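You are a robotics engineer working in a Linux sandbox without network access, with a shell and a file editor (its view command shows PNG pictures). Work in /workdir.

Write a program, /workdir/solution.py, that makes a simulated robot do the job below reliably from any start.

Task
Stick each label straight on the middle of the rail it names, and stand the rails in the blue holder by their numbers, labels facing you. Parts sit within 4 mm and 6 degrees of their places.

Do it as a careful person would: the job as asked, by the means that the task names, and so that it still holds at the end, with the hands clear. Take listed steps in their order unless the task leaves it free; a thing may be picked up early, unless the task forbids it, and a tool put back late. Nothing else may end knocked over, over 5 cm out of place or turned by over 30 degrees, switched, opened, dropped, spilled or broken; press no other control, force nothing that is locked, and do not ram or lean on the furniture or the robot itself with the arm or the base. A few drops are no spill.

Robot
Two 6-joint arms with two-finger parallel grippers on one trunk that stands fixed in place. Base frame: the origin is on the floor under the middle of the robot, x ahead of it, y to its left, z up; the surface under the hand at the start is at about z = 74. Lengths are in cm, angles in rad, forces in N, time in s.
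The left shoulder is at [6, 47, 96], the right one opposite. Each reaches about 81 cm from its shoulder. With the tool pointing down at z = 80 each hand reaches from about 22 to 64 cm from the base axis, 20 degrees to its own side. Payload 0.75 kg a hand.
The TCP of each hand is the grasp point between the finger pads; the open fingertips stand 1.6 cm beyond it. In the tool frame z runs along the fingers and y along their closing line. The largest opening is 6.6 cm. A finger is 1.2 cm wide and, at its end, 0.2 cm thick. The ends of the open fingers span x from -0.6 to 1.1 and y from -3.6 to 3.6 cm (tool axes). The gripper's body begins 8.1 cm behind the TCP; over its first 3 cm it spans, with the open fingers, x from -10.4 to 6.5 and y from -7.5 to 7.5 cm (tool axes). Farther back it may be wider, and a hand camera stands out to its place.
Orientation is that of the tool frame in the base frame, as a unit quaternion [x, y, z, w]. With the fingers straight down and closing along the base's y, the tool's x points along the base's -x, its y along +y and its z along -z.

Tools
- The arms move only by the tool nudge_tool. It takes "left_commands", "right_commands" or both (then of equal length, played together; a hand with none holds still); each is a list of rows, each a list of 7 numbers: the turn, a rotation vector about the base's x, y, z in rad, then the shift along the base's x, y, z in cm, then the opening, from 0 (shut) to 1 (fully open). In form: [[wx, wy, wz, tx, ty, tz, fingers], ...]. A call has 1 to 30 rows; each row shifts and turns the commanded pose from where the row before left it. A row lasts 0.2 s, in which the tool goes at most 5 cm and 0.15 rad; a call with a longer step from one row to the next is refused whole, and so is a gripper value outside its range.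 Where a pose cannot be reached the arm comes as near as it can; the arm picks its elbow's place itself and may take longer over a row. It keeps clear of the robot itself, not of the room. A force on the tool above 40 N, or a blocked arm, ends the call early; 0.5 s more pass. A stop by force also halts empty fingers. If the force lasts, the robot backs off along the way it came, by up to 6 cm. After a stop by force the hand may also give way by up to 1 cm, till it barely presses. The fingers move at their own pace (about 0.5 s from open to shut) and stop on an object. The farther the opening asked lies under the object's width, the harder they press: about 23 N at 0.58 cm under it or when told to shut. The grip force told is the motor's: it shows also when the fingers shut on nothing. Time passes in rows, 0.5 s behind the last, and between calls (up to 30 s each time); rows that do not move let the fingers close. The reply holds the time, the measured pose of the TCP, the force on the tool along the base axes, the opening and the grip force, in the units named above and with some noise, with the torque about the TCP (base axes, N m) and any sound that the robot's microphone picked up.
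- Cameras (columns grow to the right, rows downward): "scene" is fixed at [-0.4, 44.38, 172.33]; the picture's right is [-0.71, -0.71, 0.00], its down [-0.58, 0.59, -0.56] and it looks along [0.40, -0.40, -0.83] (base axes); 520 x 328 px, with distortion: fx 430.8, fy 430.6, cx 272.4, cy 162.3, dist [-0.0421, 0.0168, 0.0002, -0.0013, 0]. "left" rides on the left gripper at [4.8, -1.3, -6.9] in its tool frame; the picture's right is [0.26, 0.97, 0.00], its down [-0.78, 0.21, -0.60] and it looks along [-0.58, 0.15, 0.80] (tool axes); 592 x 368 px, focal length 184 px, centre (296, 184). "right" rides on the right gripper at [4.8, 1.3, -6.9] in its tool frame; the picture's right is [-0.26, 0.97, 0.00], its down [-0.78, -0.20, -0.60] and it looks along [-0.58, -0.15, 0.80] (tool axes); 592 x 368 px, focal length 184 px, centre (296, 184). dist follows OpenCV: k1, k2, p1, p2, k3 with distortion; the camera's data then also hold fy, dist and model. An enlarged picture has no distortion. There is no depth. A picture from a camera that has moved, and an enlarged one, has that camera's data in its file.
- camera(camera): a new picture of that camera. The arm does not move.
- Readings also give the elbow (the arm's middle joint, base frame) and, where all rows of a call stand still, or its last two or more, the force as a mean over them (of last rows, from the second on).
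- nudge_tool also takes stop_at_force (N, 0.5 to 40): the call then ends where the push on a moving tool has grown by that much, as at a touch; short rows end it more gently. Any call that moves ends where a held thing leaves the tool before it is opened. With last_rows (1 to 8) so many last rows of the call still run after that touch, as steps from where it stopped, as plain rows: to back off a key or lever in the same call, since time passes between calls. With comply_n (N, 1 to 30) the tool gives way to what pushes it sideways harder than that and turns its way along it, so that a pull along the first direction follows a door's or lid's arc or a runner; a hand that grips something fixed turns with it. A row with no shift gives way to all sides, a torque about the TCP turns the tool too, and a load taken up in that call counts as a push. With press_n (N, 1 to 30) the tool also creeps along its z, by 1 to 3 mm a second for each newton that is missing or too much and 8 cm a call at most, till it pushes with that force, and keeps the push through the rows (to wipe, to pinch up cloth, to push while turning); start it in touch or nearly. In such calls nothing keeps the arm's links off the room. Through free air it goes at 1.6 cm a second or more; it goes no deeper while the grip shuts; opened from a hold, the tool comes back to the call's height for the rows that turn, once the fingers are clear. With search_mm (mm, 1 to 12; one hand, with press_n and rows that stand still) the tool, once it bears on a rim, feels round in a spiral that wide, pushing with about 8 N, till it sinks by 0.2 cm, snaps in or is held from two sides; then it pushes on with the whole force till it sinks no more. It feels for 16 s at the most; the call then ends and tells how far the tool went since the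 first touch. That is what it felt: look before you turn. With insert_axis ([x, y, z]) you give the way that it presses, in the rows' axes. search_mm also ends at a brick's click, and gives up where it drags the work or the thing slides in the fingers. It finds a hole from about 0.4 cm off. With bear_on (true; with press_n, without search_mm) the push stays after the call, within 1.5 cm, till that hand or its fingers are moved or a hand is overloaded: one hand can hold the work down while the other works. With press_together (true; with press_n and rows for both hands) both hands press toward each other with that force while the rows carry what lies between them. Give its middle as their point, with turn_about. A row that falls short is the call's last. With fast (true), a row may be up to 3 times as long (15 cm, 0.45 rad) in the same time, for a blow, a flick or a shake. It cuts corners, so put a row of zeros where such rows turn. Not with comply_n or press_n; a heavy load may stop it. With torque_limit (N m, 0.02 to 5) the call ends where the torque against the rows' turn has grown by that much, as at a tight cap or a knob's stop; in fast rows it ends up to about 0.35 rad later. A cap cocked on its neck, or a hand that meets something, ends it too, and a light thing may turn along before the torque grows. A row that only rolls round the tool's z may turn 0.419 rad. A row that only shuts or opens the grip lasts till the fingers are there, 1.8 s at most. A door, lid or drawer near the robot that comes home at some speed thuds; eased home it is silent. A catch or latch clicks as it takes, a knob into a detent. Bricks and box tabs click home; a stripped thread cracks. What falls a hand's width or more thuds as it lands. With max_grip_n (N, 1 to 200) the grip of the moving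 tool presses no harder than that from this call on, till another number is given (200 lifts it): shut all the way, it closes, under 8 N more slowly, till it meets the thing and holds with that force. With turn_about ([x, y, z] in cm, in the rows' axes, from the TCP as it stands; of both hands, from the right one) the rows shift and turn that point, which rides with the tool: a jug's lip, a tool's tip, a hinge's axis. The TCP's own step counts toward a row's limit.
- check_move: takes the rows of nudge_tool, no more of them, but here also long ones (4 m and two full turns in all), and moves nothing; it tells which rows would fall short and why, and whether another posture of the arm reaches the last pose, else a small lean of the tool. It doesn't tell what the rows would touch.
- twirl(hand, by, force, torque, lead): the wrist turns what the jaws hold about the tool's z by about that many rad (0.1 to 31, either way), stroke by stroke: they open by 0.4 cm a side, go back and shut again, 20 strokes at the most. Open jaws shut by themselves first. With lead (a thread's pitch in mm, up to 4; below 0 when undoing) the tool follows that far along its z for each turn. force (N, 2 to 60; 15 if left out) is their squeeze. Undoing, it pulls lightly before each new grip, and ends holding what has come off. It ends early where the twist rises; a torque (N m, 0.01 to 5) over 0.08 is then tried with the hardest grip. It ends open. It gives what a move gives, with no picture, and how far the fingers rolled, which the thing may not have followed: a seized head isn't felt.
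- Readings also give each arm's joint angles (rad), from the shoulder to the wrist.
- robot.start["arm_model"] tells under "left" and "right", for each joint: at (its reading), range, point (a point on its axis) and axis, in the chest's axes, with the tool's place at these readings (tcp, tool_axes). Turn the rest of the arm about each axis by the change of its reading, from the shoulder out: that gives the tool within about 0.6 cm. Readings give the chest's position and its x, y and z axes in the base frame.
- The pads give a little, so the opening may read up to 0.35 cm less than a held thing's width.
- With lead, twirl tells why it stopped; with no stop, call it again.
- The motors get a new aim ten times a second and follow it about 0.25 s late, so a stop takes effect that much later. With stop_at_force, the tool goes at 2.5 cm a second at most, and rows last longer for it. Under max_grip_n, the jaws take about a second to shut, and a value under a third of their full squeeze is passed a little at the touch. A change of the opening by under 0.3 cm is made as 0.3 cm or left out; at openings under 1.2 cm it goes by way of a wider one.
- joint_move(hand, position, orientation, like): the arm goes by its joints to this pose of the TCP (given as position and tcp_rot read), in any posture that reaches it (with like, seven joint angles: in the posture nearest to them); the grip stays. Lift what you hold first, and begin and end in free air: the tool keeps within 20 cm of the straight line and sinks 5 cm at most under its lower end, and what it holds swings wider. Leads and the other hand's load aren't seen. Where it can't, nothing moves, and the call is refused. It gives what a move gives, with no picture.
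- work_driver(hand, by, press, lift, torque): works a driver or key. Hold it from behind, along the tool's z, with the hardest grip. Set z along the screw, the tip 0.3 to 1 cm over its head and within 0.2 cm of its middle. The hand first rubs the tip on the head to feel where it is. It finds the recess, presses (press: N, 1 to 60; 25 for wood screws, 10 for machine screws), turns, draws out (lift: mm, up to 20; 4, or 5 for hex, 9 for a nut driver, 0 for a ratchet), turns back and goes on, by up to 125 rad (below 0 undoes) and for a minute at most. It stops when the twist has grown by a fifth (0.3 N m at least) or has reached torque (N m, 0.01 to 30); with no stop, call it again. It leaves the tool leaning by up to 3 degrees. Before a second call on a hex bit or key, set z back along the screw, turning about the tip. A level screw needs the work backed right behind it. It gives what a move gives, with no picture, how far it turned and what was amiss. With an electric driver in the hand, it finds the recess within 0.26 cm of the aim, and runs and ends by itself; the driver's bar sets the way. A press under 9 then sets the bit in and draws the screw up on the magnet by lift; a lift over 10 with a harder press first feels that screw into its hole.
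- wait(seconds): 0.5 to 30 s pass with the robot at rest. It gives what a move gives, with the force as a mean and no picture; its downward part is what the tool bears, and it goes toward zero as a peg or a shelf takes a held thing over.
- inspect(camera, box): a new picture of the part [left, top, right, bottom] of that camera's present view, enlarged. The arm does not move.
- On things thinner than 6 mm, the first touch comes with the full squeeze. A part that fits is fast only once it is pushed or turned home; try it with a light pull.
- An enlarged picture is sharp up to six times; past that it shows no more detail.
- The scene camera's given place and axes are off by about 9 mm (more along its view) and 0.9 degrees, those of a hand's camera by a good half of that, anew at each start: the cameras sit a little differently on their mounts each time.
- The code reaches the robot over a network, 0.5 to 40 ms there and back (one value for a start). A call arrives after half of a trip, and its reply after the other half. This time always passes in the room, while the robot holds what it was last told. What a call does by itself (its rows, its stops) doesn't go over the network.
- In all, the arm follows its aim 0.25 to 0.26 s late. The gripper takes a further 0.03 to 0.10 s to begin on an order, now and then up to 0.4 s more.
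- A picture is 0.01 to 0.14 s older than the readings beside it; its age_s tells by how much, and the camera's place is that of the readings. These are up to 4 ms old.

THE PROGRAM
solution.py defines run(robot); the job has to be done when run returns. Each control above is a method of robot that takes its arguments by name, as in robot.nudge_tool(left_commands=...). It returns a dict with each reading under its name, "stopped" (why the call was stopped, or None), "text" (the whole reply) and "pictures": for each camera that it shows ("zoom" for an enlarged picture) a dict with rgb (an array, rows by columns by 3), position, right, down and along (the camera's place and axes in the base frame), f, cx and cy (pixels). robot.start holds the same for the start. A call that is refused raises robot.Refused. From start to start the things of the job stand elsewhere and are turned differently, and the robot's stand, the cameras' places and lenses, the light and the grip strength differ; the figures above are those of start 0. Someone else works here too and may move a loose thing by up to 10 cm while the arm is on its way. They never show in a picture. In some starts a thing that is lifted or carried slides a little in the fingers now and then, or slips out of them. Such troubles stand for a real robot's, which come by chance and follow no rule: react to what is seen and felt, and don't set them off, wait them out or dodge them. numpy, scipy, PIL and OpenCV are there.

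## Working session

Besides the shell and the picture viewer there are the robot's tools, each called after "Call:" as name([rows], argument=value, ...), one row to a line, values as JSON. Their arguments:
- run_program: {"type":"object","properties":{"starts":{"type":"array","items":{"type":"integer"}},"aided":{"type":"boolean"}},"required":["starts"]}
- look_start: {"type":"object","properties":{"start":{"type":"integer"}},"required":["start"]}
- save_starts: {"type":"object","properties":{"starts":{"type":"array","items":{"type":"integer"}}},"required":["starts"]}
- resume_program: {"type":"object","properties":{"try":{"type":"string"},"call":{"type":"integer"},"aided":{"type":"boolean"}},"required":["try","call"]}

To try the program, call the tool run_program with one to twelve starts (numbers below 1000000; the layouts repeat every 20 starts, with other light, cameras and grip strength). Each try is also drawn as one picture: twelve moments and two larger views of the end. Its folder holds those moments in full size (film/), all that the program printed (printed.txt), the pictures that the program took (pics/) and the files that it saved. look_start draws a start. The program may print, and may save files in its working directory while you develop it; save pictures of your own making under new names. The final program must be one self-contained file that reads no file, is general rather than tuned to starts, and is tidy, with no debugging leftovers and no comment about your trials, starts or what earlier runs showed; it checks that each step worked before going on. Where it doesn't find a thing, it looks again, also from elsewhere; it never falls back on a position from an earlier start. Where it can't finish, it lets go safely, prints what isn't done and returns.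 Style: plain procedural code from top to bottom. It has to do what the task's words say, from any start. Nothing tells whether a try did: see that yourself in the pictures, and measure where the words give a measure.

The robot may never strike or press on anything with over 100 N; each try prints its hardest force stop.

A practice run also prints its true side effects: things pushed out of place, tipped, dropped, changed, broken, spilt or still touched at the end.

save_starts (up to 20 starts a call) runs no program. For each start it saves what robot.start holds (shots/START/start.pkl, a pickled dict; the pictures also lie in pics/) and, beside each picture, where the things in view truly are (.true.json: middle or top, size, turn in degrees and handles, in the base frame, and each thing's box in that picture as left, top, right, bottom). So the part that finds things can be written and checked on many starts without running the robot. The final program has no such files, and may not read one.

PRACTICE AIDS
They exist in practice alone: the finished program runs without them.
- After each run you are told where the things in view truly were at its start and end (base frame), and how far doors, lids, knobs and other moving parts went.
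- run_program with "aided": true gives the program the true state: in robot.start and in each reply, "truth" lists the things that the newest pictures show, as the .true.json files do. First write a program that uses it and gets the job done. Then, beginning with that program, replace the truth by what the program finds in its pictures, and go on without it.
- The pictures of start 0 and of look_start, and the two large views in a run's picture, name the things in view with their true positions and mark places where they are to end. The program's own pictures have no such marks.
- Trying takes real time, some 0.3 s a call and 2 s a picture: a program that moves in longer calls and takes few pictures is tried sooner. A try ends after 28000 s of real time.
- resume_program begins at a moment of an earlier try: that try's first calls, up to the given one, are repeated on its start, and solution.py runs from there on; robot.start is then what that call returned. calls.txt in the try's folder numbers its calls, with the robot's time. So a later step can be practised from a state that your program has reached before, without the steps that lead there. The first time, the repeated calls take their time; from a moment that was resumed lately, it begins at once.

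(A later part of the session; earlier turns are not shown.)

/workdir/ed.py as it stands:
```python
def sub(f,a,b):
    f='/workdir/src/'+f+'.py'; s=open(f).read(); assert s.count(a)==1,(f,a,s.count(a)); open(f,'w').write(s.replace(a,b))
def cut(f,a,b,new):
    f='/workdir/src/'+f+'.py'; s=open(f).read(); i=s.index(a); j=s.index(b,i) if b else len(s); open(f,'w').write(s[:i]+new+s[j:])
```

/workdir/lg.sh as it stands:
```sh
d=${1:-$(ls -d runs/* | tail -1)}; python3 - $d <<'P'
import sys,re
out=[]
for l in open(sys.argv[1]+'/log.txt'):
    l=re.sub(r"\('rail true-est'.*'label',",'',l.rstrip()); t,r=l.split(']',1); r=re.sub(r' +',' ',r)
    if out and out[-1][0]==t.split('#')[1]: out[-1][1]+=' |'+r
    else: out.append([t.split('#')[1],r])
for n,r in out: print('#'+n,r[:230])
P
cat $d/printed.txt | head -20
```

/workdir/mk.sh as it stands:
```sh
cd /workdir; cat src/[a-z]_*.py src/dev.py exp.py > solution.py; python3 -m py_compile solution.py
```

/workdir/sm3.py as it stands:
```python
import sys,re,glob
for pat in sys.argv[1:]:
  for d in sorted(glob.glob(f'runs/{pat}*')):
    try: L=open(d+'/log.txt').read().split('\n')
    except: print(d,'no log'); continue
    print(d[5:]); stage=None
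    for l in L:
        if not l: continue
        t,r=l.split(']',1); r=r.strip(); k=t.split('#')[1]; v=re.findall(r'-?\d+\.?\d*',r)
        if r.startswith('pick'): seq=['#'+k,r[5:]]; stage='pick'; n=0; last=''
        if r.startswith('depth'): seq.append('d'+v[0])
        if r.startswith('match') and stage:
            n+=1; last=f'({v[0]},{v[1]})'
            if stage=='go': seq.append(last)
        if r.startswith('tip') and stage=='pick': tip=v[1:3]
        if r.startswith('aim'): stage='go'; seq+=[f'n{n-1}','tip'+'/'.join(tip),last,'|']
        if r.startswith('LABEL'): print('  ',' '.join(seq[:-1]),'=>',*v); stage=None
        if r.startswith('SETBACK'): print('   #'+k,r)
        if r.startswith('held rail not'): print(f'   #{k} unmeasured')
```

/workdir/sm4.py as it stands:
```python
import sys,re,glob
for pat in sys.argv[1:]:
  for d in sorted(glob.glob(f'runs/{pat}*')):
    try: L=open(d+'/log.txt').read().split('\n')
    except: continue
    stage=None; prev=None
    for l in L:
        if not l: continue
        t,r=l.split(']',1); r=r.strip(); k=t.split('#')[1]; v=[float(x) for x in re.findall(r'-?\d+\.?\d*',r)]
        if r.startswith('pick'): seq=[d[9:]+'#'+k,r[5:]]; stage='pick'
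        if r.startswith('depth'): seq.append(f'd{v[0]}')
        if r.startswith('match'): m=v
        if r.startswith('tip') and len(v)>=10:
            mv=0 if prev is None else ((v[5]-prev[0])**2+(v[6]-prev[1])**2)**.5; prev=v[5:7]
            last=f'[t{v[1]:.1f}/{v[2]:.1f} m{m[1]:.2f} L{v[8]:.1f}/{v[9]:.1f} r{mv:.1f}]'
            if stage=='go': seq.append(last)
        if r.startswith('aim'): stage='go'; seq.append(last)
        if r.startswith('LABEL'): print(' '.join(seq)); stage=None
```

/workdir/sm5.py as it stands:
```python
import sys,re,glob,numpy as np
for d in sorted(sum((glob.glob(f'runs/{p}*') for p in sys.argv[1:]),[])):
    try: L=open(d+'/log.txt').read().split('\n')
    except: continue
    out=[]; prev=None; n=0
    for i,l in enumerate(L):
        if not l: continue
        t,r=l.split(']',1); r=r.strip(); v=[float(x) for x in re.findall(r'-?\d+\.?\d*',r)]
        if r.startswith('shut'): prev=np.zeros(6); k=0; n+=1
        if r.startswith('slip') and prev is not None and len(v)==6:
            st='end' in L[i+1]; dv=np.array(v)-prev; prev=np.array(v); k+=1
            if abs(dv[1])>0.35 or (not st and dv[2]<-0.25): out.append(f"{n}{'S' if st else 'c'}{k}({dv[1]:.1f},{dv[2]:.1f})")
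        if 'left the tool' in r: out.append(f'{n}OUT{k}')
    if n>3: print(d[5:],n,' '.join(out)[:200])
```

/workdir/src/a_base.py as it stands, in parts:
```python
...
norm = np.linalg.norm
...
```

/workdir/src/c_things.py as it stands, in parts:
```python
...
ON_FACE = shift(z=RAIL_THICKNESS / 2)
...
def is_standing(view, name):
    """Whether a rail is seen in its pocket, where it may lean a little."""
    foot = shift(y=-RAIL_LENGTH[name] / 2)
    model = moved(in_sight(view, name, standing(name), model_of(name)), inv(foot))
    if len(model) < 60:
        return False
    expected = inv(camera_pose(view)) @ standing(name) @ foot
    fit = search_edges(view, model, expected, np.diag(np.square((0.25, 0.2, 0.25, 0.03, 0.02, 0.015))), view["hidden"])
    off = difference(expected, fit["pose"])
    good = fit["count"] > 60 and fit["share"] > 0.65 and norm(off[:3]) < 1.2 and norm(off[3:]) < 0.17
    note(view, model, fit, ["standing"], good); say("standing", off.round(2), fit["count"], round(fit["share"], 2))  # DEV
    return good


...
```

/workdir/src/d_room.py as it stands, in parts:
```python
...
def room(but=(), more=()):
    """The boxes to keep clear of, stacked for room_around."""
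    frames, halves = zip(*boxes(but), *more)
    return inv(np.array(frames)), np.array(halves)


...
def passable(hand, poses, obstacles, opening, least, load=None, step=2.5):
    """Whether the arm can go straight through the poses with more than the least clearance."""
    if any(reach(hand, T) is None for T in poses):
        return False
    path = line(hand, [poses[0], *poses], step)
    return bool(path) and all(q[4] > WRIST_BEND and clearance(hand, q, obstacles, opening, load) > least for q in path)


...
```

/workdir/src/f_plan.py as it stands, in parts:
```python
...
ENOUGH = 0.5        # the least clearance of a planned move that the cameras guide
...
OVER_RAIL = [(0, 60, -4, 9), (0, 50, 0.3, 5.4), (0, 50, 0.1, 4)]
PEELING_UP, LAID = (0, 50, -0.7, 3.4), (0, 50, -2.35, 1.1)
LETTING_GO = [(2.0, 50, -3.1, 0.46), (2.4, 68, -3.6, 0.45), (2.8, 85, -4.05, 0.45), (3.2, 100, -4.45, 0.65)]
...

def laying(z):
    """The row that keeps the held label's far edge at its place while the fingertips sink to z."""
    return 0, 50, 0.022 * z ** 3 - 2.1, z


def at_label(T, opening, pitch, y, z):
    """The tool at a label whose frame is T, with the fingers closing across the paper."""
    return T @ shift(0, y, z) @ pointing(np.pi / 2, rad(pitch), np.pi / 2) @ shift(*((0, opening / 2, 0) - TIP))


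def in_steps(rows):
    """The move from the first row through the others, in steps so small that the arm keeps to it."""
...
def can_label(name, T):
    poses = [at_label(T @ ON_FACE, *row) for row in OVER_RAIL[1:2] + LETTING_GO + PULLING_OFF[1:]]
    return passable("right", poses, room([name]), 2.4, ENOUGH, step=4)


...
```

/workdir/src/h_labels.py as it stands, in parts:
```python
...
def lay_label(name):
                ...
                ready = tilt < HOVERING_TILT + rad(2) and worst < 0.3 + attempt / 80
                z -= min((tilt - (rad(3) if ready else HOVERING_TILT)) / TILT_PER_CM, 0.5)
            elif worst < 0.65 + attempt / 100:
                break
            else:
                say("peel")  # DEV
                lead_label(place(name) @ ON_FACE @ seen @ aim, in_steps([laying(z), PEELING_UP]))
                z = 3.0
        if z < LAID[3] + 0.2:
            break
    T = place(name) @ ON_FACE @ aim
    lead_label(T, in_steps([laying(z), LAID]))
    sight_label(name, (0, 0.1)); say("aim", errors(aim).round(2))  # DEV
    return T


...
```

```bash
cd /workdir; python3 sm3.py 043; python3 sm4.py 043; python3 sm5.py 043
```

```text
043_start64
   #26 grey 70 d0.51 n5 tip-1.83/1.05 (-0.04,0.08) | (-0.03,0.11) (0.18,-0.12) (-0.02,-0.17) => -0.09 -0.17 -0.02
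   #56 oak 70 d0.33 n7 tip-1.89/1.07 (0.07,0.06) | (0.05,0.03) (0.04,-0.01) (0.04,-0.) => -0. -0.01 -0.01
   #87 white 70 d0.99 n6 tip-1.75/1.06 (-0.05,-0.11) | (-0.03,-0.17) (-0.15,-0.33) (-0.18,-0.33) => -0.33 -0.33 -0.05
   #118 walnut 75 d0.56 n5 tip-2.01/1.06 (0.09,-0.05) | (0.07,-0.07) (0.08,-0.07) (0.09,-0.08) => 0.07 -0.12 -0.01
043_start67
   #28 grey 65 d0.28 n7 tip-2.02/1.14 (0.1,-0.08) | (0.11,-0.06) (0.11,-0.14) (0.13,-0.11) => 0.11 -0.1 0.
   #59 oak 65 d0.38 n5 tip-1.82/1.06 (0.15,0.14) | (0.08,-0.17) (0.06,-0.01) (0.06,-0.01) => 0.06 -0.03 -0.01
   #88 white 65 d0.13 n5 tip-1.98/1.12 (0.03,0.01) | (0.05,-0.) (0.03,-0.14) (0.04,0.01) => 0.07 0.02 0.01
   #117 walnut 65 d0.3 n5 tip-1.97/1.05 (-0.03,-0.05) | (0.04,-0.28) (0.03,-0.36) (0.01,-0.28) => 0.03 -0.31 0.01
043_start69
   #26 grey 70 d0.59 n5 tip-1.83/1.08 (-0.06,0.03) | (-0.04,0.06) (-0.03,-0.) (-0.14,-0.08) => -0.22 -0.08 -0.01
   #56 oak 65 d0.43 n4 tip-2.32/1.15 (0.05,-0.07) | (0.05,-0.05) (0.02,-0.16) (0.1,-0.13) => -0. -0.16 -0.01
   #84 white 65 d0.31 n8 tip-2.06/1.21 (0.06,0.12) | (0.07,0.13) (0.05,0.18) (0.12,0.35) => 0.05 0.07 -0.
   #117 walnut 65 d0.39 n5 tip-2.11/1.28 (0.13,0.08) | (0.05,-0.31) (0.07,-0.34) (0.06,-0.25) => 0.01 -0.44 -0.02
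043_start71
   #26 grey 65 d0.48 n12 tip-1.88/1.24 (0.04,0.21) | (-0.05,-0.01) (0.08,-0.06) (-0.15,-0.05) => -0.15 -0.05 0.
   #50 SETBACK the grey rail is not in the fingers
   #67 oak 65 d0.07 n7 tip-2.04/1.15 (0.02,0.03) | (0.03,0.03) (-0.01,-0.03) (-0.01,-0.02) => -0.03 -0.03 -0.
   #103 white 80 d0.5 n5 tip-1.88/1.08 (-0.03,-0.03) | (-0.03,-0.01) (-0.03,-0.) (-0.04,-0.) => -0.03 -0.01 0.01
   #132 walnut 65 d0.21 n5 tip-1.85/1.02 (0.01,0.04) | (0.,0.04) (-0.01,-0.03) => 0. 0.01 0.01
   #148 SETBACK the walnut rail is not in the fingers
start64#26 grey 70 d0.51 [t-1.8/1.1 m0.08 L0.4/1.7 r0.3] [t-2.4/0.3 m0.11 L0.1/1.4 r0.2] [t-2.9/0.8 m-0.12 L0.0/1.7 r0.9] [t-4.3/3.2 m-0.17 L-0.2/0.9 r0.3] [t-3.3/4.2 m-0.17 L-0.2/0.9 r0.3]
start64#56 oak 70 d0.33 [t-1.9/1.1 m0.06 L0.3/1.7 r0.4] [t-2.5/0.3 m0.03 L0.1/1.3 r0.3] [t-2.6/0.8 m-0.01 L0.3/1.6 r1.1] [t-3.8/3.1 m-0.00 L0.0/0.9 r0.2] [t-3.1/3.9 m-0.01 L0.0/0.9 r0.4]
start64#87 white 70 d0.99 [t-1.8/1.1 m-0.11 L0.1/1.9 r0.1] [t-2.3/0.4 m-0.17 L-0.2/1.6 r0.3] [t-2.9/0.7 m-0.33 L-0.1/1.8 r0.6] [t-4.4/2.9 m-0.33 L-0.3/0.9 r0.2] [t-3.4/3.9 m-0.33 L-0.3/0.9 r0.2]
start64#118 walnut 75 d0.56 [t-2.0/1.1 m-0.05 L0.3/1.7 r0.1] [t-2.9/0.4 m-0.07 L-0.1/1.2 r0.0] [t-4.2/0.8 m-0.07 L-0.2/0.9 r0.0] [t-5.5/3.1 m-0.08 L-0.1/0.9 r0.1] [t-3.3/3.9 m-0.12 L-0.1/0.9 r0.1]
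start67#28 grey 65 d0.28 [t-2.0/1.1 m-0.08 L0.2/1.7 r0.0] [t-2.5/0.4 m-0.06 L-0.0/1.4 r0.3] [t-2.9/0.7 m-0.14 L0.1/1.5 r1.1] [t-3.9/2.9 m-0.11 L-0.0/0.9 r0.4] [t-3.5/4.3 m-0.10 L-0.1/0.9 r0.0]
start67#59 oak 65 d0.38 [t-1.8/1.1 m0.14 L0.3/1.8 r0.4] [t-2.6/0.3 m-0.17 L0.1/1.4 r0.3] [t-3.7/0.7 m-0.01 L-0.0/1.0 r0.1] [t-5.1/3.0 m-0.01 L-0.0/0.9 r0.2] [t-3.3/4.5 m-0.03 L-0.0/0.9 r0.1]
start67#88 white 65 d0.13 [t-2.0/1.1 m0.01 L0.5/1.7 r0.2] [t-2.6/0.4 m-0.00 L0.1/1.3 r0.2] [t-3.0/0.8 m-0.14 L0.2/1.6 r1.1] [t-3.8/2.9 m0.01 L0.1/0.9 r0.1] [t-3.5/4.2 m0.02 L-0.0/0.9 r0.0]
start67#117 walnut 65 d0.3 [t-2.0/1.1 m-0.05 L0.2/1.7 r0.2] [t-2.9/0.4 m-0.28 L-0.3/1.4 r0.0] [t-4.2/0.7 m-0.36 L-0.3/0.9 r0.0] [t-5.5/3.0 m-0.28 L-0.3/0.9 r0.3] [t-3.6/4.1 m-0.31 L-0.3/0.9 r0.0]
start69#26 grey 70 d0.59 [t-1.8/1.1 m0.03 L0.3/1.8 r0.4] [t-2.5/0.4 m0.06 L-0.0/1.4 r0.2] [t-2.8/0.8 m-0.00 L0.2/1.7 r0.9] [t-4.4/3.1 m-0.08 L-0.0/1.0 r0.2] [t-3.4/4.3 m-0.08 L-0.0/0.9 r0.0]
start69#56 oak 65 d0.43 [t-2.3/1.1 m-0.07 L0.2/1.6 r0.2] [t-2.8/0.2 m-0.05 L-0.1/1.2 r0.3] [t-3.0/0.8 m-0.16 L0.0/1.5 r1.2] [t-4.1/2.9 m-0.13 L-0.1/0.9 r0.2] [t-3.5/4.1 m-0.16 L-0.1/0.9 r0.1]
start69#84 white 65 d0.31 [t-2.1/1.2 m0.12 L0.3/1.6 r0.4] [t-2.6/0.4 m0.13 L0.1/1.2 r0.3] [t-3.9/0.7 m0.18 L0.1/0.9 r0.0] [t-5.0/3.1 m0.35 L0.1/0.9 r0.2] [t-3.8/4.3 m0.07 L0.1/0.9 r0.0]
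start69#117 walnut 65 d0.39 [t-2.1/1.3 m0.08 L0.2/1.8 r0.0] [t-3.0/0.5 m-0.31 L-0.3/1.4 r0.0] [t-3.2/0.8 m-0.34 L-0.3/1.5 r1.2] [t-4.5/2.9 m-0.25 L-0.4/1.0 r0.2] [t-3.7/4.2 m-0.44 L-0.4/0.9 r0.1]
start71#26 grey 65 d0.48 [t-1.9/1.2 m0.21 L0.3/1.7 r0.4] [t-2.5/0.3 m-0.01 L-0.0/1.3 r0.2] [t-2.6/0.8 m-0.06 L0.2/1.6 r1.4] [t-3.3/3.4 m-0.05 L-0.0/0.9 r0.5] [t-3.2/4.1 m-0.05 L-0.0/0.9 r0.1]
start71#67 oak 65 d0.07 [t-2.0/1.1 m0.03 L0.4/1.7 r0.5] [t-2.5/0.4 m0.03 L0.1/1.4 r0.3] [t-3.6/0.7 m-0.03 L0.1/0.9 r0.3] [t-5.0/3.3 m-0.02 L0.0/0.9 r0.3] [t-3.6/4.1 m-0.03 L-0.0/0.9 r0.1]
start71#103 white 80 d0.5 [t-1.9/1.1 m-0.03 L0.4/1.7 r0.0] [t-2.3/0.4 m-0.01 L0.1/1.4 r0.3] [t-3.0/0.8 m-0.00 L0.0/0.9 r1.0] [t-4.0/3.1 m-0.00 L0.0/0.9 r0.3] [t-3.7/4.1 m-0.01 L0.0/0.9 r0.0]
start71#132 walnut 65 d0.21 [t-1.9/1.0 m0.04 L0.4/1.7 r0.4] [t-2.6/0.4 m0.04 L0.1/1.3 r0.0] [t-3.8/0.8 m0.04 L0.0/0.9 r0.3] [t-4.9/2.9 m-0.03 L0.0/0.9 r0.2] [t-3.3/4.2 m0.01 L0.0/0.9 r0.0]
043_start64 8 
043_start67 8 
043_start69 8 6S1(-0.4,0.0) 8S2(-0.4,-0.0)
043_start71 12 2OUT0 3S1(-1.3,-1.2) 3S2(-0.4,0.1) 4c2(0.1,-0.3) 6c1(-0.1,-0.4) 6c2(-0.0,-0.3) 10OUT0
```

```bash
cd /workdir; bash lg.sh runs/043_start71 | cut -c1-100 | awk -F'[# ]' '($2>=51 && $2<=62)'; grep -E "#(50|148)\]" runs/043_start71/log.txt | cut -c1-200; grep -h dab runs/043_start69/log.txt | cut -d']' -f2 | tr '\n' ';'; grep -h "slip" runs/043_start*/notes.txt | awk '{print $3, ($5<0.86?"low":($5<0.95?"mid":"hi"))}' | sort | uniq -c; grep -h standing runs/043_start*/log.txt | awk '{print $(NF-1),$NF}' | tr '\n' ';'
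```

```text
#52  check grey [-0.14 0.13 -0. ]
#54  check grey [ 0.15 -0.1 0. ] | shut [ 28.6 -26.17 76.37] [1.7, 1.0, 1.4] gap 5.42 33.1
#55  slip [-0.01 -1.31 -1.2 -0.11 -0.02 -0.01] | end [-17.76 -3.78 14.44] [0.8, 5.3, -4.2]
#56  slip [-0. -1.71 -1.08 -0.18 0. -0. ] | end [-0.22 1.33 1.53] [-5.2, -1.5, -1.4]
#57  slip [ 0. -1.71 -1.07 -0.18 -0.01 -0. ] | end [ 0.13 1.21 -0.06] [0.9, -1.0, 2.3]
#58  slip [-0. -1.71 -1.07 -0.19 -0. -0. ] | end [-0.11 0.76 -0.05] [-1.2, -0.1, 2.1]
#59  slip [-0. -1.77 -1.08 -0.19 -0. -0. ] | end [ 0.08 -1.05 -0.13] [1.1, 1.3, 3.2]
#60  slip [-0.01 -1.72 -1.11 -0.16 -0. -0. ] | end [ 0.11 -2.69 -0.17] [1.6, 1.6, 2.3]
#61  slip [-0.01 -1.73 -1.14 -0.15 -0.01 -0. ] | end [ 0.08 -4.13 -0.15] [-1.0, -0.4, 5.2]
#62  standing [ 0.07 -0.22 -0.05 -0.01 0. -0. ] 101 0.99 | carry oak right [ 30. -27.]
[260s #50] check grey [ 0.07 -0.18  0.  ]
[312s #50] shut [ 27.54 -26.52  76.25] [-3.3, -1.0, 2.7] gap 5.42 32.8  
[315s #50] SETBACK the grey rail is not in the fingers
[315s #50]   reading stopped in row 10 (right hand): the held thing left the tool; the commanded pose is now the measured one [6.61, 0.0]
[315s #50]   truth [[28.6, -20.7, 74.9], -176.0, 0]
[945s #148] check walnut [-0.03  0.   -0.  ]
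[952s #148] shut [ 26.03 -32.92  76.3 ] [-1.5, -1.2, 4.8] gap 5.45 32.7  
[956s #148] SETBACK the walnut rail is not in the fingers
[956s #148]   reading stopped in row 13 (right hand): the held thing left the tool; the commanded pose is now the measured one [6.61, 0.0]
[956s #148]   truth [[30.2, -21.8, 74.9], -151.0, 0]
 dab -0.35 2.2 15.4; dab -0.35 3.7 16.7; dab -0.15 2.5 10.5; dab -0.35 3.0 12.4; dab -0.35 3.2 11.7; dab -0.35 2.3 13.6; dab -0.35 2.5 16.4; dab -0.15 2.0 12.1; dab -0.35 2.3 15.9; dab -0.35 2.3 9.1; dab -0.35 2.7 9.1; dab -0.35 2.0 9.5; dab -0.35 2.0 16.1; dab 0.05 3.8 10.0; dab -0.15 2.0 12.8; dab -0.35 1.3 15.8;      1 NO low
      1 NO mid
    101 ok hi
     47 ok mid
102 1.0;116 0.98;124 0.94;148 1.0;101 0.99;117 0.99;132 1.0;146 0.99;97 0.95;118 1.0;130 0.98;146 0.99;101 0.99;118 1.0;128 0.97;139 0.94;
```

```bash
cd /workdir; python3 - <<'E'
from ed import *
cut('f_plan','PEELING_UP, LAID','def laying','''PEELING_UP, LAID = (0, 50, -0.7, 3.4), [(0, 50, -2.1, 1.2), (0, 50, -1.95, 0.9)]
LETTING_GO = [(1.25, 50, -2.43, 0.5), (2.0, 55, -2.8, 0.4), (3.2, 68, -3.1, 0.4), (4.0, 83, -3.4, 0.4), (4.8, 95, -3.6, 0.6)]
PULLING_OFF = [(4.8, 95, -3.6, 0.2), (6.0, 95, -4.8, 0.35), (6.0, 95, -4.8, 3)]


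''')
sub('h_labels','z < LAID[3] + 0.2','z < LAID[0][3] + 0.1')
sub('h_labels','in_steps([laying(z), LAID])','in_steps([laying(z), *LAID])')
sub('f_plan','''    poses = [at_label(T @ ON_FACE, *row) for row in OVER_RAIL[1:2] + LETTING_GO + PULLING_OFF[1:]]
    return passable("right", poses, room([name]), 2.4, ENOUGH, step=4)''','''    poses = [at_label(T @ ON_FACE, *row) for row in OVER_RAIL[1:2] + LETTING_GO[::2] + PULLING_OFF[1:]]
    return passable("right", poses, room([name]), 2.0, ENOUGH, step=4)''')
sub('c_things','''fit["share"] > 0.65 and norm(off[:3]) < 1.2 and norm(off[3:]) < 0.17''','''fit["share"] > 0.82 and norm(off[:3]) < 1.2 and norm(off[3:]) < 0.17''')
E
bash mk.sh; OMP_NUM_THREADS=1 timeout 550 python3 an18.py 0 3
```

```text
0 [55, 75, 75, 70] gre:R#*r0 oak:L#*r0 whi:L#*r0 wal:L#*r0.5  11s
1 [75, 70, 75, 75] gre:R#*r0 oak:R#*r0 whi:L#*r0.5 wal:R#*r0  14s
2 [70, 65, 65, 65] gre:R#*r0 oak:R#*r0 whi:LR#*r0 wal:R#*r0  14s
```

Call:
run_program(starts=[70,72,73,74,75,76], aided=true)

```text
start 70: the program ran to its end; ended at 1037 s after 997 calls; force stops 0; side effects: none; picture: runs/044_start70/film.png
truly, at the start (base frame, cm): walnut rail middle [33.3, 7.4, 74.9], turned -88.0 degrees; walnut rail label middle [29.7, -48.0, 81.6], turned -103.0 degrees; white rail middle [43.6, 34.0, 74.9], turned 35.0 degrees; white rail label middle [32.5, -36.3, 81.6], turned -103.0 degrees; oak rail middle [25.0, 15.9, 74.9], turned -90.0 degrees; oak rail label middle [28.3, -53.9, 81.6], turned -103.0 degrees; grey rail middle [27.4, -16.8, 74.9], turned 104.0 degrees; grey rail label middle [31.1, -42.2, 81.6], turned -103.0 degrees; ribbon box middle [75.0, 29.0, 76.5], turned -100.0 degrees; labelling leaflet middle [63.3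, -12.8, 87.3], turned -102.0 degrees
truly, at the end (base frame, cm): walnut rail middle [42.0, -2.2, 86.8], turned 90.0 degrees; walnut rail label middle [41.0, -2.0, 87.0], turned -90.0 degrees; white rail middle [41.9, -9.5, 85.3], turned -90.0 degrees; white rail label middle [41.0, -9.5, 85.3], turned -90.0 degrees; oak rail middle [41.9, -16.7, 83.8], turned 90.0 degrees; oak rail label middle [41.0, -16.8, 83.8], turned -90.0 degrees; grey rail middle [42.0, -23.9, 82.3], turned 90.0 degrees; grey rail label middle [41.1, -23.8, 82.2], turned -90.0 degrees; part label dispenser middle [34.4, -46.0, 77.7], turned -103.0 degrees
Setback: the fingers met something at the grey rail
Setback: the walnut label stayed on the dispenser

start 72: the program ran to its end; ended at 2009 s after 1379 calls; force stops 0; side effects: none; picture: runs/044_start72/film.png
truly, at the start (base frame, cm): walnut rail middle [32.8, 8.7, 74.9], turned -90.0 degrees; walnut rail label middle [45.3, -49.6, 81.6], turned -104.0 degrees; white rail middle [33.0, 30.7, 74.9], turned -104.0 degrees; white rail label middle [48.3, -38.0, 81.6], turned -104.0 degrees; oak rail middle [40.4, 16.7, 74.9], turned -93.0 degrees; oak rail label middle [43.8, -55.4, 81.6], turned -104.0 degrees; grey rail middle [26.6, -9.1, 74.9], turned 176.0 degrees; grey rail label middle [46.8, -43.8, 81.6], turned -104.0 degrees; labelling leaflet middle [70.6, -9.2, 87.3], turned -107.0 degrees
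truly, at the end (base frame, cm): walnut rail middle [33.4, -4.7, 76.8], turned 175.0 degrees; walnut rail label middle [31.8, -7.3, 76.6], turned 81.0 degrees; white rail middle [47.1, -9.5, 85.3], turned 90.0 degrees; white rail label middle [46.1, -9.5, 85.0], turned -90.0 degrees; oak rail middle [47.1, -16.7, 83.8], turned 90.0 degrees; oak rail label middle [46.1, -15.8, 85.8], turned -90.0 degrees; grey rail middle [47.0, -23.9, 82.3], turned -90.0 degrees; grey rail label middle [46.1, -23.9, 82.3], turned -90.0 degrees; part label dispenser middle [49.6, -47.6, 77.7], turned -102.0 degrees
Setback: the grey is not where it was
Setback: the left arm was stopped on its way
Setback: the walnut rail is not in the fingers
Setback: the walnut rail is not in the fingers
Setback: can't find the walnut
Setback: can't find the walnut
Setback: can't find the walnut
Setback: can't find the walnut
Setback: can't find the walnut
Setback: can't find the walnut
Setback: can't find the walnut
Not done: the walnut rail is not in the holder.

start 73: the program ran to its end; ended at 1004 s after 989 calls; force stops 0; side effects: none; picture: runs/044_start73/film.png
truly, at the start (base frame, cm): walnut rail middle [45.9, 2.1, 74.9], turned -90.0 degrees; walnut rail label middle [49.4, -55.0, 81.6], turned -70.0 degrees; white rail middle [57.2, 26.4, 74.9], turned -118.0 degrees; white rail label middle [45.3, -43.8, 81.6], turned -70.0 degrees; oak rail middle [34.2, 14.1, 74.9], turned 77.0 degrees; oak rail label middle [51.5, -60.7, 81.6], turned -70.0 degrees; grey rail middle [39.1, -6.4, 74.9], turned -85.0 degrees; grey rail label middle [47.4, -49.4, 81.6], turned -70.0 degrees
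truly, at the end (base frame, cm): walnut rail middle [52.1, -7.3, 86.8], turned -90.0 degrees; walnut rail label middle [51.1, -7.4, 86.8], turned -90.0 degrees; white rail middle [52.0, -14.5, 85.3], turned -91.0 degrees; white rail label middle [51.1, -14.4, 85.1], turned -91.0 degrees; oak rail middle [52.0, -21.7, 83.8], turned -90.0 degrees; oak rail label middle [51.1, -21.9, 83.7], turned -90.0 degrees; grey rail middle [52.0, -28.9, 82.3], turned -90.0 degrees; grey rail label middle [51.1, -28.7, 82.1], turned -90.0 degrees; part label dispenser middle [52.3, -50.8, 77.7], turned -70.0 degrees

start 74: the program ran to its end; ended at 1135 s after 1003 calls; force stops 0; side effects: none; picture: runs/044_start74/film.png
truly, at the start (base frame, cm): walnut rail middle [44.1, 8.3, 74.9], turned -80.0 degrees; walnut rail label middle [39.3, -44.9, 81.6], turned -71.0 degrees; white rail middle [42.2, 33.6, 74.9], turned -24.0 degrees; white rail label middle [35.5, -33.5, 81.6], turned -71.0 degrees; oak rail middle [43.0, 17.5, 74.9], turned -90.0 degrees; oak rail label middle [41.3, -50.6, 81.6], turned -71.0 degrees; grey rail middle [39.6, -8.6, 74.9], turned -134.0 degrees; grey rail label middle [37.4, -39.2, 81.6], turned -71.0 degrees; part label dispenser middle [42.3, -40.7, 77.7], turned -71.0 degrees; labelling leaflet middle [74.5, -14.4, 87.3], turned -108.0 degrees
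truly, at the end (base frame, cm): walnut rail middle [52.1, -2.3, 86.8], turned -90.0 degrees; walnut rail label middle [51.2, -2.2, 86.6], turned -90.0 degrees; white rail middle [52.1, -9.3, 85.3], turned 90.0 degrees; white rail label middle [51.1, -9.3, 85.1], turned -90.0 degrees; oak rail middle [52.0, -16.5, 83.8], turned 90.0 degrees; oak rail label middle [51.1, -16.6, 83.9], turned -90.0 degrees; grey rail middle [52.0, -23.7, 82.3], turned -90.0 degrees; grey rail label middle [51.1, -23.2, 85.4], turned -90.0 degrees; part label dispenser middle [42.3, -40.7, 77.7], turned -71.0 degrees
Setback: can't find the grey
Setback: the grey is not where it was

start 75: the program ran to its end; ended at 1392 s after 891 calls; force stops 0; side effects: lb label oak is still touched; picture: runs/044_start75/film.png
truly, at the start (base frame, cm): walnut rail middle [38.2, 10.9, 74.9], turned -69.0 degrees; walnut rail label middle [53.5, -46.1, 81.6], turned -85.0 degrees; white rail middle [52.8, 35.5, 74.9], turned -64.0 degrees; white rail label middle [52.4, -34.1, 81.6], turned -85.0 degrees; oak rail middle [46.0, 22.5, 74.9], turned -88.0 degrees; oak rail label middle [54.0, -52.0, 81.6], turned -85.0 degrees; grey rail middle [35.9, -14.4, 74.9], turned 74.0 degrees; grey rail label middle [52.9, -40.1, 81.6], turned -85.0 degrees; labelling leaflet middle [73.0, 2.5, 87.3], turned -94.0 degrees
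truly, at the end (base frame, cm): walnut rail middle [38.2, 10.9, 74.9], turned -69.0 degrees; walnut rail label middle [53.5, -46.1, 81.6], turned -85.0 degrees; white rail middle [31.7, -17.5, 76.0], turned -149.0 degrees; white rail label middle [54.7, -35.1, 81.6], turned -101.0 degrees; oak rail middle [31.8, -5.9, 74.9], turned 20.0 degrees; oak rail label middle [34.5, -46.6, 104.7], turned -57.0 degrees; grey rail middle [52.0, -18.7, 82.3], turned 90.0 degrees; grey rail label middle [51.0, -18.7, 82.3], turned -90.0 degrees; part label dispenser middle [57.3, -42.7, 77.7], turned -85.0 degrees
Setback: can't find the oak
Setback: can't find the oak
Setback: can't find the oak
Setback: the right arm can't reach
Setback: the right arm can't reach
Setback: the right arm can't reach
Setback: the right arm can't reach
Setback: the right arm can't reach
Setback: the right arm can't reach
Setback: the right arm can't reach
Setback: the right arm can't reach
Setback: the right arm can't reach
Not done: the oak rail is not in the holder.
Not done: the white rail has no label.
Not done: the white rail is not in the holder.
Not done: the walnut rail has no label.
Not done: the walnut rail is not in the holder.

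start 76: the program ran to its end; ended at 1099 s after 1044 calls; force stops 1, the hardest at 54 N; side effects: none; picture: runs/044_start76/film.png
truly, at the start (base frame, cm): walnut rail middle [58.4, 13.7, 74.9], turned -86.0 degrees; walnut rail label middle [34.3, -45.8, 81.6], turned -82.0 degrees; white rail middle [37.7, 34.9, 74.9], turned -89.0 degrees; white rail label middle [32.6, -34.0, 81.6], turned -82.0 degrees; oak rail middle [33.9, 13.0, 74.9], turned -98.0 degrees; oak rail label middle [35.2, -51.8, 81.6], turned -82.0 degrees; grey rail middle [34.7, -19.8, 74.9], turned -96.0 degrees; grey rail label middle [33.5, -39.9, 81.6], turned -82.0 degrees; part label dispenser middle [38.0, -42.3, 77.7], turned -82.0 degrees
truly, at the end (base frame, cm): walnut rail middle [47.0, 2.7, 86.8], turned -90.0 degrees; walnut rail label middle [46.1, 2.6, 86.9], turned -90.0 degrees; white rail middle [47.0, -4.4, 85.3], turned -90.0 degrees; white rail label middle [46.1, -4.3, 86.3], turned -90.0 degrees; oak rail middle [46.9, -11.7, 83.8], turned 90.0 degrees; oak rail label middle [46.0, -11.8, 83.8], turned -90.0 degrees; grey rail middle [47.0, -18.9, 82.3], turned -90.0 degrees; grey rail label middle [46.1, -18.8, 82.1], turned -90.0 degrees; part label dispenser middle [37.9, -42.3, 77.7], turned -81.0 degrees
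Setback: the left arm was stopped on its way
Setback: the white rail is not in the fingers
Setback: the left arm was stopped on its way
Setback: the left arm is held back
Setback: the fingers met something at the walnut rail
Not done: the label is not true on the middle of the white rail.
```

```bash
cd /workdir; python3 sm3.py 044; python3 sm5.py 044
```

```text
044_start70
   #26 grey 70 d0.88 n7 tip-1.93/1.08 (-0.09,0.07) | (-0.13,-0.09) (-0.13,-0.2) (-0.01,-0.09) => -0.09 -0.07 -0.
   #45 SETBACK the fingers met something at the grey rail
   #61 oak 70 d0.93 n9 tip-2.06/1.21 (0.09,0.15) | (0.06,0.13) (0.07,0.03) (0.19,0.04) => 0.09 0.04 -0.01
   #94 white 70 d0.75 n7 tip-2.08/1.16 (-0.01,0.05) | (-0.01,0.04) (-0.05,0.08) (-0.,-0.01) => -0. -0.03 -0.
   #128 SETBACK the walnut label stayed on the dispenser
   #128 walnut 70 d1.56 n7 tip-1.31/1.09 (-0.03,0.25) | (0.03,0.29) (0.08,0.5) => -0.07 0.21 -0.05
044_start72
   #26 SETBACK the grey is not where it was
   #26 grey 65 d0.91 n7 tip-1.71/1.11 (-0.01,-0.01) | (-0.01,-0.02) (-0.05,-0.03) (-0.05,-0.) => -0.03 -0.02 0.01
   #88 white 65 d0.93 n6 tip-1.72/0.8 (-0.05,-0.) | (-0.04,0.34) (0.1,-0.35) (0.09,-0.27) => -0. -0.28 -0.03
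   #119 SETBACK the left arm was stopped on its way
   #141 SETBACK the walnut rail is not in the fingers
   #167 SETBACK can't find the walnut
   #193 SETBACK can't find the walnut
   #219 SETBACK can't find the walnut
   #245 SETBACK can't find the walnut
   #271 SETBACK can't find the walnut
   #297 SETBACK can't find the walnut
   #323 SETBACK can't find the walnut
044_start73
   #26 grey 65 d0.74 n7 tip-2.19/1.08 (-0.17,-0.19) | (-0.17,-0.19) (-0.21,-0.26) (-0.19,-0.24) => -0.2 -0.23 -0.
   #57 oak 65 d0.83 n6 tip-1.88/1.01 (0.16,0.01) | (0.16,-0.02) (0.12,-0.06) (0.13,-0.05) => 0.12 -0.06 -0.
   #87 white 65 d0.66 n4 tip-2.25/1.13 (-0.17,-0.15) | (-0.17,-0.14) (-0.19,-0.18) (-0.19,-0.2) => -0.17 -0.21 0.01
   #117 walnut 65 d0.89 n8 tip-1.94/1.08 (0.19,0.09) | (0.18,0.1) (0.13,-0.02) (0.12,-0.01) => 0.06 -0.01 -0.01
044_start74
   #67 SETBACK can't find the grey
   #68 SETBACK the grey is not where it was
   #85 oak 65 d0.68 n8 tip-1.86/1.09 (0.19,0.15) | (0.19,0.12) (0.15,0.08) (0.18,0.07) => 0.14 0.06 -0.01
   #117 white 70 d0.54 n6 tip-2.17/1.07 (-0.06,-0.1) | (-0.05,-0.11) (-0.05,-0.17) (-0.05,-0.17) => -0.05 -0.19 0.01
   #149 walnut 65 d0.67 n5 tip-2.22/1.07 (0.01,-0.14) | (-0.,-0.18) (-0.,-0.22) (0.,-0.22) => -0.04 -0.22 -0.01
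044_start75
   #26 grey 65 d0.58 n7 tip-2.04/1.11 (-0.08,0.02) | (-0.08,0.03) (-0.07,-0.15) (-0.03,-0.04) => -0.03 -0.03 0.01
   #99 SETBACK can't find the oak
   #126 SETBACK can't find the oak
   #153 SETBACK can't find the oak
   #169 SETBACK the right arm can't reach
   #175 SETBACK the right arm can't reach
   #179 SETBACK the right arm can't reach
   #185 SETBACK the right arm can't reach
   #189 SETBACK the right arm can't reach
   #193 SETBACK the right arm can't reach
   #204 SETBACK the right arm can't reach
   #207 SETBACK the right arm can't reach
   #211 SETBACK the right arm can't reach
044_start76
   #26 grey 70 d0.5 n5 tip-2.13/1.05 (-0.1,-0.12) | (-0.13,-0.19) (-0.14,-0.21) (-0.12,-0.2) => -0.11 -0.2 0.01
   #55 oak 65 d0.33 n5 tip-1.98/1.1 (0.07,0.09) | (0.05,0.06) (0.06,-0.02) (0.05,-0.) => 0.03 -0.02 -0.
   #82 SETBACK the left arm was stopped on its way
   #88 white 70 d1.0 n7 tip-1.46/0.99 (0.03,0.25) | (0.03,0.24) (-0.1,1.) (-0.12,1.) => -0.18 0.99 -0.02
   #117 SETBACK the left arm was stopped on its way
   #122 SETBACK the left arm is held back
   #130 walnut 70 d0.87 n7 tip-1.88/0.98 (0.11,-0.05) | (0.05,0.08) (0.02,-0.) (-0.,0.14) => 0.03 0.15 0.01
   #149 SETBACK the fingers met something at the walnut rail
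044_start70 8 
044_start72 9 1c2(-1.8,-0.8) 2S2(-1.0,0.0) 5c2(-0.1,-0.6) 7OUT1
044_start73 8 
044_start74 8 5c2(0.1,-0.4)
044_start75 4 3c1(-0.0,-0.3)
044_start76 11 5OUT1 7S6(-0.4,0.0) 10c2(0.0,-0.6)
```

```bash
cd /workdir; cat > lg2.sh <<'E'
bash lg.sh runs/$1 | awk -F'[# ]' -v a=$2 -v b=$3 '/^#/ && ($2>=a && $2<=b)' | sed 's/| dab [-0-9. ]*//g; s/match //' | cut -c1-${4:-150}
E
bash lg2.sh 044_start72 58 78; echo; bash lg2.sh 044_start74 26 42; echo; bash lg2.sh 044_start75 58 73
```

```text
#58  check oak [-0.01 0.11 0. ] | short {70: 0} | pick oak 70
#59  check dispenser [ 0.03 -0.09 0.01]
#60  check dispenser [ 0.03 0.09 -0. ]
#61  depth 0.74 [-0.07 0.16] | oak [0.94 1.41] [-5.9 0. ] 0.06
#62  check oak [-0.16 0.07 0.01]
#63  check oak [-0.06 -0.01 -0. ]
#64  oak [0.22 0.24] [-0.6 34.4] 0.88 | tip [-0.04 -0.72 3.31] [0.11, 0.8, 2.9])
#65  oak [ 0.07 -0.13] [ 0.6 24.2] 0.94 | tip [-0.13 -1.41 2.77] [0.0, 0.4, 2.7])
#66  oak [ 0.09 -0.09] [-0.1 14.3] 0.97 | tip [-0.14 -1.6 2.25] [0.0, 0.3, 2.4])
#67  oak [-0.04 0.01] [-0.4 9.7] 0.97 | tip [-0.21 -1.57 2.04] [-0.1, 0.4, 2.3])
#68  oak [-0.08 -0.13] [-0.2 4.5] 0.97 | tip [-0.23 -1.73 1.64] [-0.1, 0.2, 2.1])
#69  oak [-0.08 -0.11] [0.2 0. ] 0.97 | tip [-0.31 -1.9 0.85] [-0.1, 0.1, 1.7]) | aim [-0.15 0.4 0.01]
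#70  oak [-0. -0.19] [-2. 0.] 0.98 | tip [-0.33 -2.3 0.42] [-0.1, -0.1, 1.5])
#71  oak [-0.13 -0.03] [6.5 6.6] 0.89 | tip [-0.34 -3.1 0.75] [-0.1, -0.1, 1.8])
#72  oak [-0.08 -1.52] [15.2 0. ] 0.41 | tip [-0.32 -4.31 3.21] [0.07, -1.9, 3.0]) 
#73  oak [-1. 0.72] [-0.3 0. ] 0.36 | tip [ 0.04 -3.22 4.06] [-0.97, 2.01, 0.9]) | TRUE label on rail [ 0.96 -2.02 0.9 ] -180.0 0 [75.8, 75.9] rail [3
#74  check oak [-0.04 0. -0. ]
#75  check oak [-0.02 -0.05 0. ] | shut [ 32.88 -17.94 76.46] [-0.3, -1.3, 1.5] gap 5.43 31.9
#76  slip [-0.01 0.01 -0.11 -0.05 -0. 0. ] | end [-13.81 -3.43 16.2 ] [0.0, 9.0, -4.1]
#77  slip [ 0.01 -0.09 -0.24 -0.06 0.01 0. ] | end [-0.2 2.03 0.19] [-3.7, -4.3, -1.0]
#78  slip [-0.01 0. -0.14 -0.05 -0. 0. ] | end [ 0.12 1.33 -0.24] [0.7, 0.1, 1.6]

#26  check grey [ 0.11 -0.06 -0. ] | short {70: 0} | pick grey 70
#27  check dispenser [ 0.02 0. -0. ]
#28  check dispenser [ 0.03 0.03 -0. ]
#29  depth 0.87 [-0.19 -0.38] | grey [1.47 1.07] [-0.2 0. ] 0.27
#30  check grey [-0.04 -0.12 0. ]
#31  check grey [-0.01 -0.02 -0. ]
#32  grey [0.23 0.53] [-0.7 31.5] 0.94 | tip [ 0.12 -0.67 3.31] [0.19, 1.09, 2.8])
#33  grey [-0. 0.02] [-0.3 20.5] 0.95 | tip [-0.11 -1.49 2.73] [-0.09, 0.44, 2.5])
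#34  grey [-0.06 0.01] [ 0.3 11.4] 0.98 | tip [-0.09 -1.7 2.27] [-0.12, 0.34, 2.3])
#35  grey [-0.09 0.01] [0.4 5.2] 0.98 | tip [-0.14 -1.86 1.75] [-0.14, 0.24, 2.1])
#36  grey [-0.09 0.02] [-0. 0.4] 0.98 | tip [-0.2 -1.91 1.03] [-0.14, 0.24, 1.7]) | aim [-0.08 0.12 -0. ]
#37  grey [-0.08 0.02] [-0.2 0.4] 0.98 | tip [-0.21 -2.26 0.64] [-0.17, 0.15, 1.5])
#38  grey [-0.1 -0.06] [-0.1 0.6] 0.94 | tip [-0.2 -2.7 0.76] [-0.14, 0.25, 1.6])
#39  tip [-0.32 -3.76 3.03] [-0.18, 1.19, 2.8]) 
#40  tip [-0.29 -3.61 4.33] [-0.7, 3.01, 0.9]) | TRUE label on rail [-0.49 3.05 0.9 ] -5.0 0 [75.8, 75.9] rail [35.4, -8.3, 74.9] -160.0
#42  standing [ 0.01 0.18 -0.1 -0.05 0. 0.01] 40 0.31

#58  check dispenser [-0.01 -0.01 0. ]
#59  check dispenser [ 0.01 -0.02 0. ]
#60  depth 0.93 [0.45 1.24] | oak [0.91 0.26] [9. 0.] 0.27
#61  check oak [ 0.07 -0.24 0. ]
#62  check oak [-0.09 -0.05 -0.01]
#63  oak [0.2 1.44] [-2. 35.2] 0.62 | tip [-0.13 -0.97 3.44] [-0.12, 0.99, 3.4])
#64  oak [-0.05 1.6 ] [-0.1 23.4] 0.87 | tip [-0.21 -1.01 3.18] [-0.26, 0.96, 3.1])
#65  oak [-0.02 -0.96] [ 1.1 24.7] 0.93 | tip [ 0.07 -3.06 2.53] [0.02, -1.17, 2.5])
#66  oak [-0.11 -0.48] [-0. 18.3] 0.96 | tip [ 0.03 -2.45 1.83] [0.02, -0.36, 2.0])
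#67  oak [0.18 0.2 ] [-0.2 4.1] 0.98 | tip [ 0.22 -1.94 1.12] [0.24, 0.21, 1.6])
#68  oak [0.18 0.19] [-0.5 4.1] 0.98 | tip [ 0.27 -1.86 1.18] [0.15, 0.26, 1.7]) | aim [ 0.08 -0.07 -0.01]
#69  oak [0.19 0.2 ] [-0.6 3.9] 0.98 | tip [ 0.28 -1.94 0.79] [0.1, 0.17, 1.5])
#70  tip [ 0.18 -3.32 1.15] [0.27, 0.65, 1.8])
#71  tip [ 1.05 -4.57 2.27] [0.23, 0.79, 2.4]) 
#72  tip [-0.26 -3.32 4.23] [-1.99, 0.36, 4.3]) | TRUE label on rail [2.02 0.04 4.3 ] -190.0 62 [76.1, 82.2] rail [31.8, -6.6, 74.9] 19.0
```

```bash
cd /workdir; cat > crop.py <<'E'
import cv2,numpy as np,sys
cols=int(sys.argv[1]); ims=[]
for a in sys.argv[2:]:
    r,ks=a.split(':')
    for k in ks.split(','):
        im=cv2.resize(cv2.imread(f'runs/{r}/{int(k):03d}.jpg')[70:270,170:430],None,fx=1.5,fy=1.5); cv2.putText(im,r[-2:]+'#'+k,(3,14),0,.5,(0,255,255)); ims.append(im)
ims+=[ims[0]*0]*(-len(ims)%cols)
cv2.imwrite('v/m1.png',np.vstack([np.hstack(ims[k:k+cols]) for k in range(0,len(ims),cols)]))
E
python3 crop.py 4 044_start72:70,71,72,73 044_start74:37,38,39,40 044_start75:63,68,69,70
```

```text
(no output)
```

View /workdir/v/m1.png

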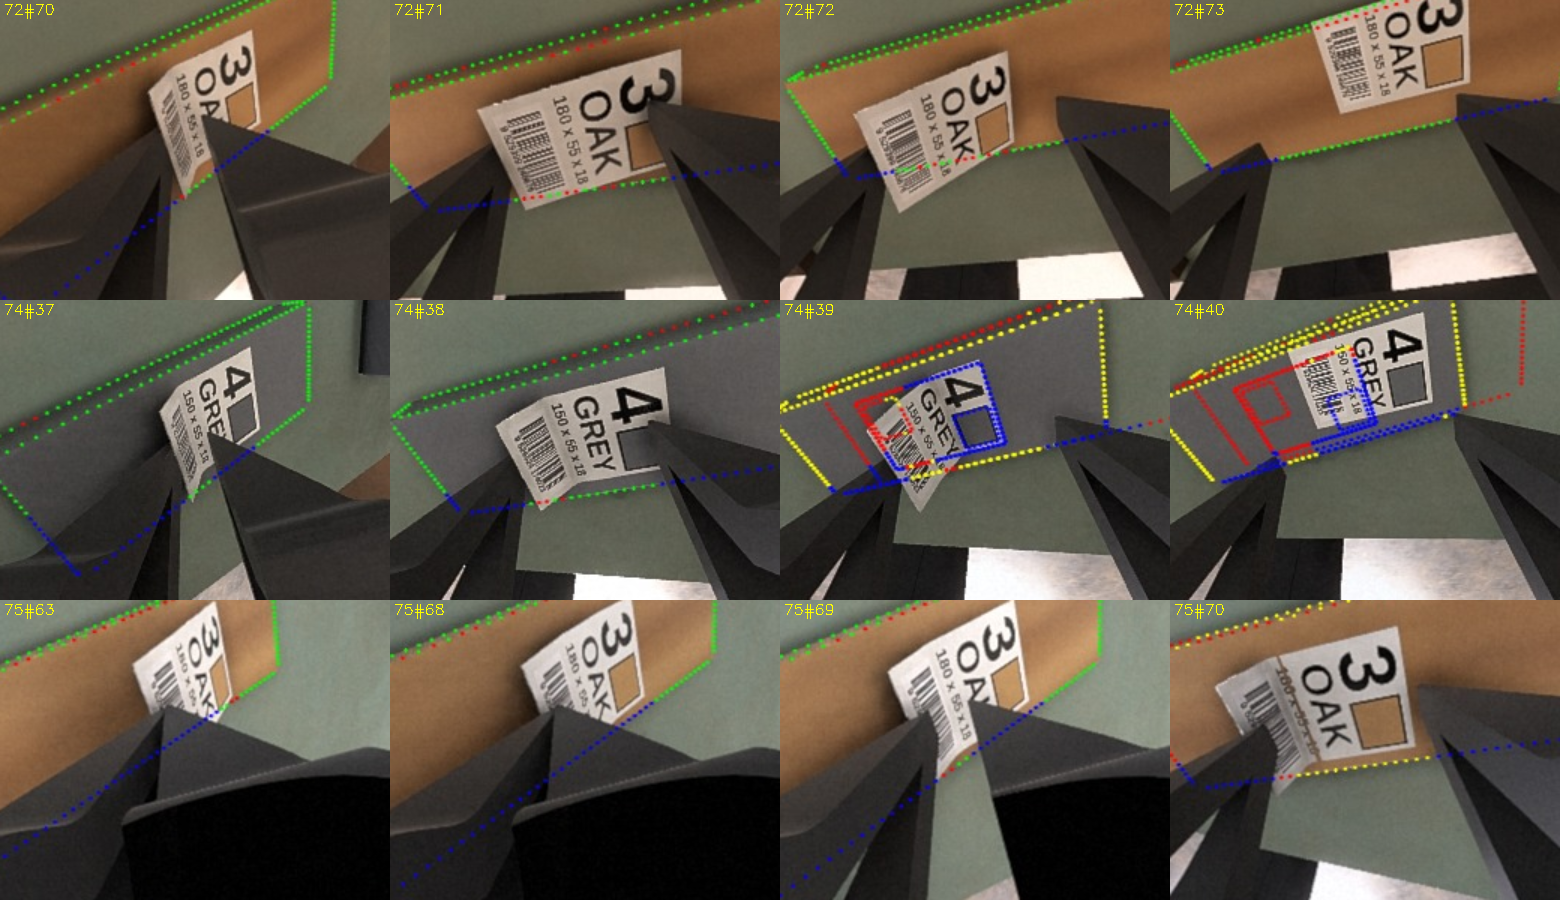

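```bash
cd /workdir; grep -n "LABEL white" runs/044_start76/log.txt; cat > callat.sh <<'E'
# run, view number -> call number
awk -v n=$2 '$4=="camera"||$4=="inspect"{print $1,$2,$4}' runs/$1/calls.txt | awk -v t=$(grep -m1 "#$2\]" runs/$1/log.txt | sed 's/^\[//; s/s .*//') '$2>t-2 && $2<t+2'
E
bash callat.sh 044_start76 104; python3 crop.py 4 044_start76:100,101,102,104 044_start75:58,59,60,61
```

```text
168:[647s #104] LABEL white [-0.18  0.99 -0.02]
587 647.0 camera
```

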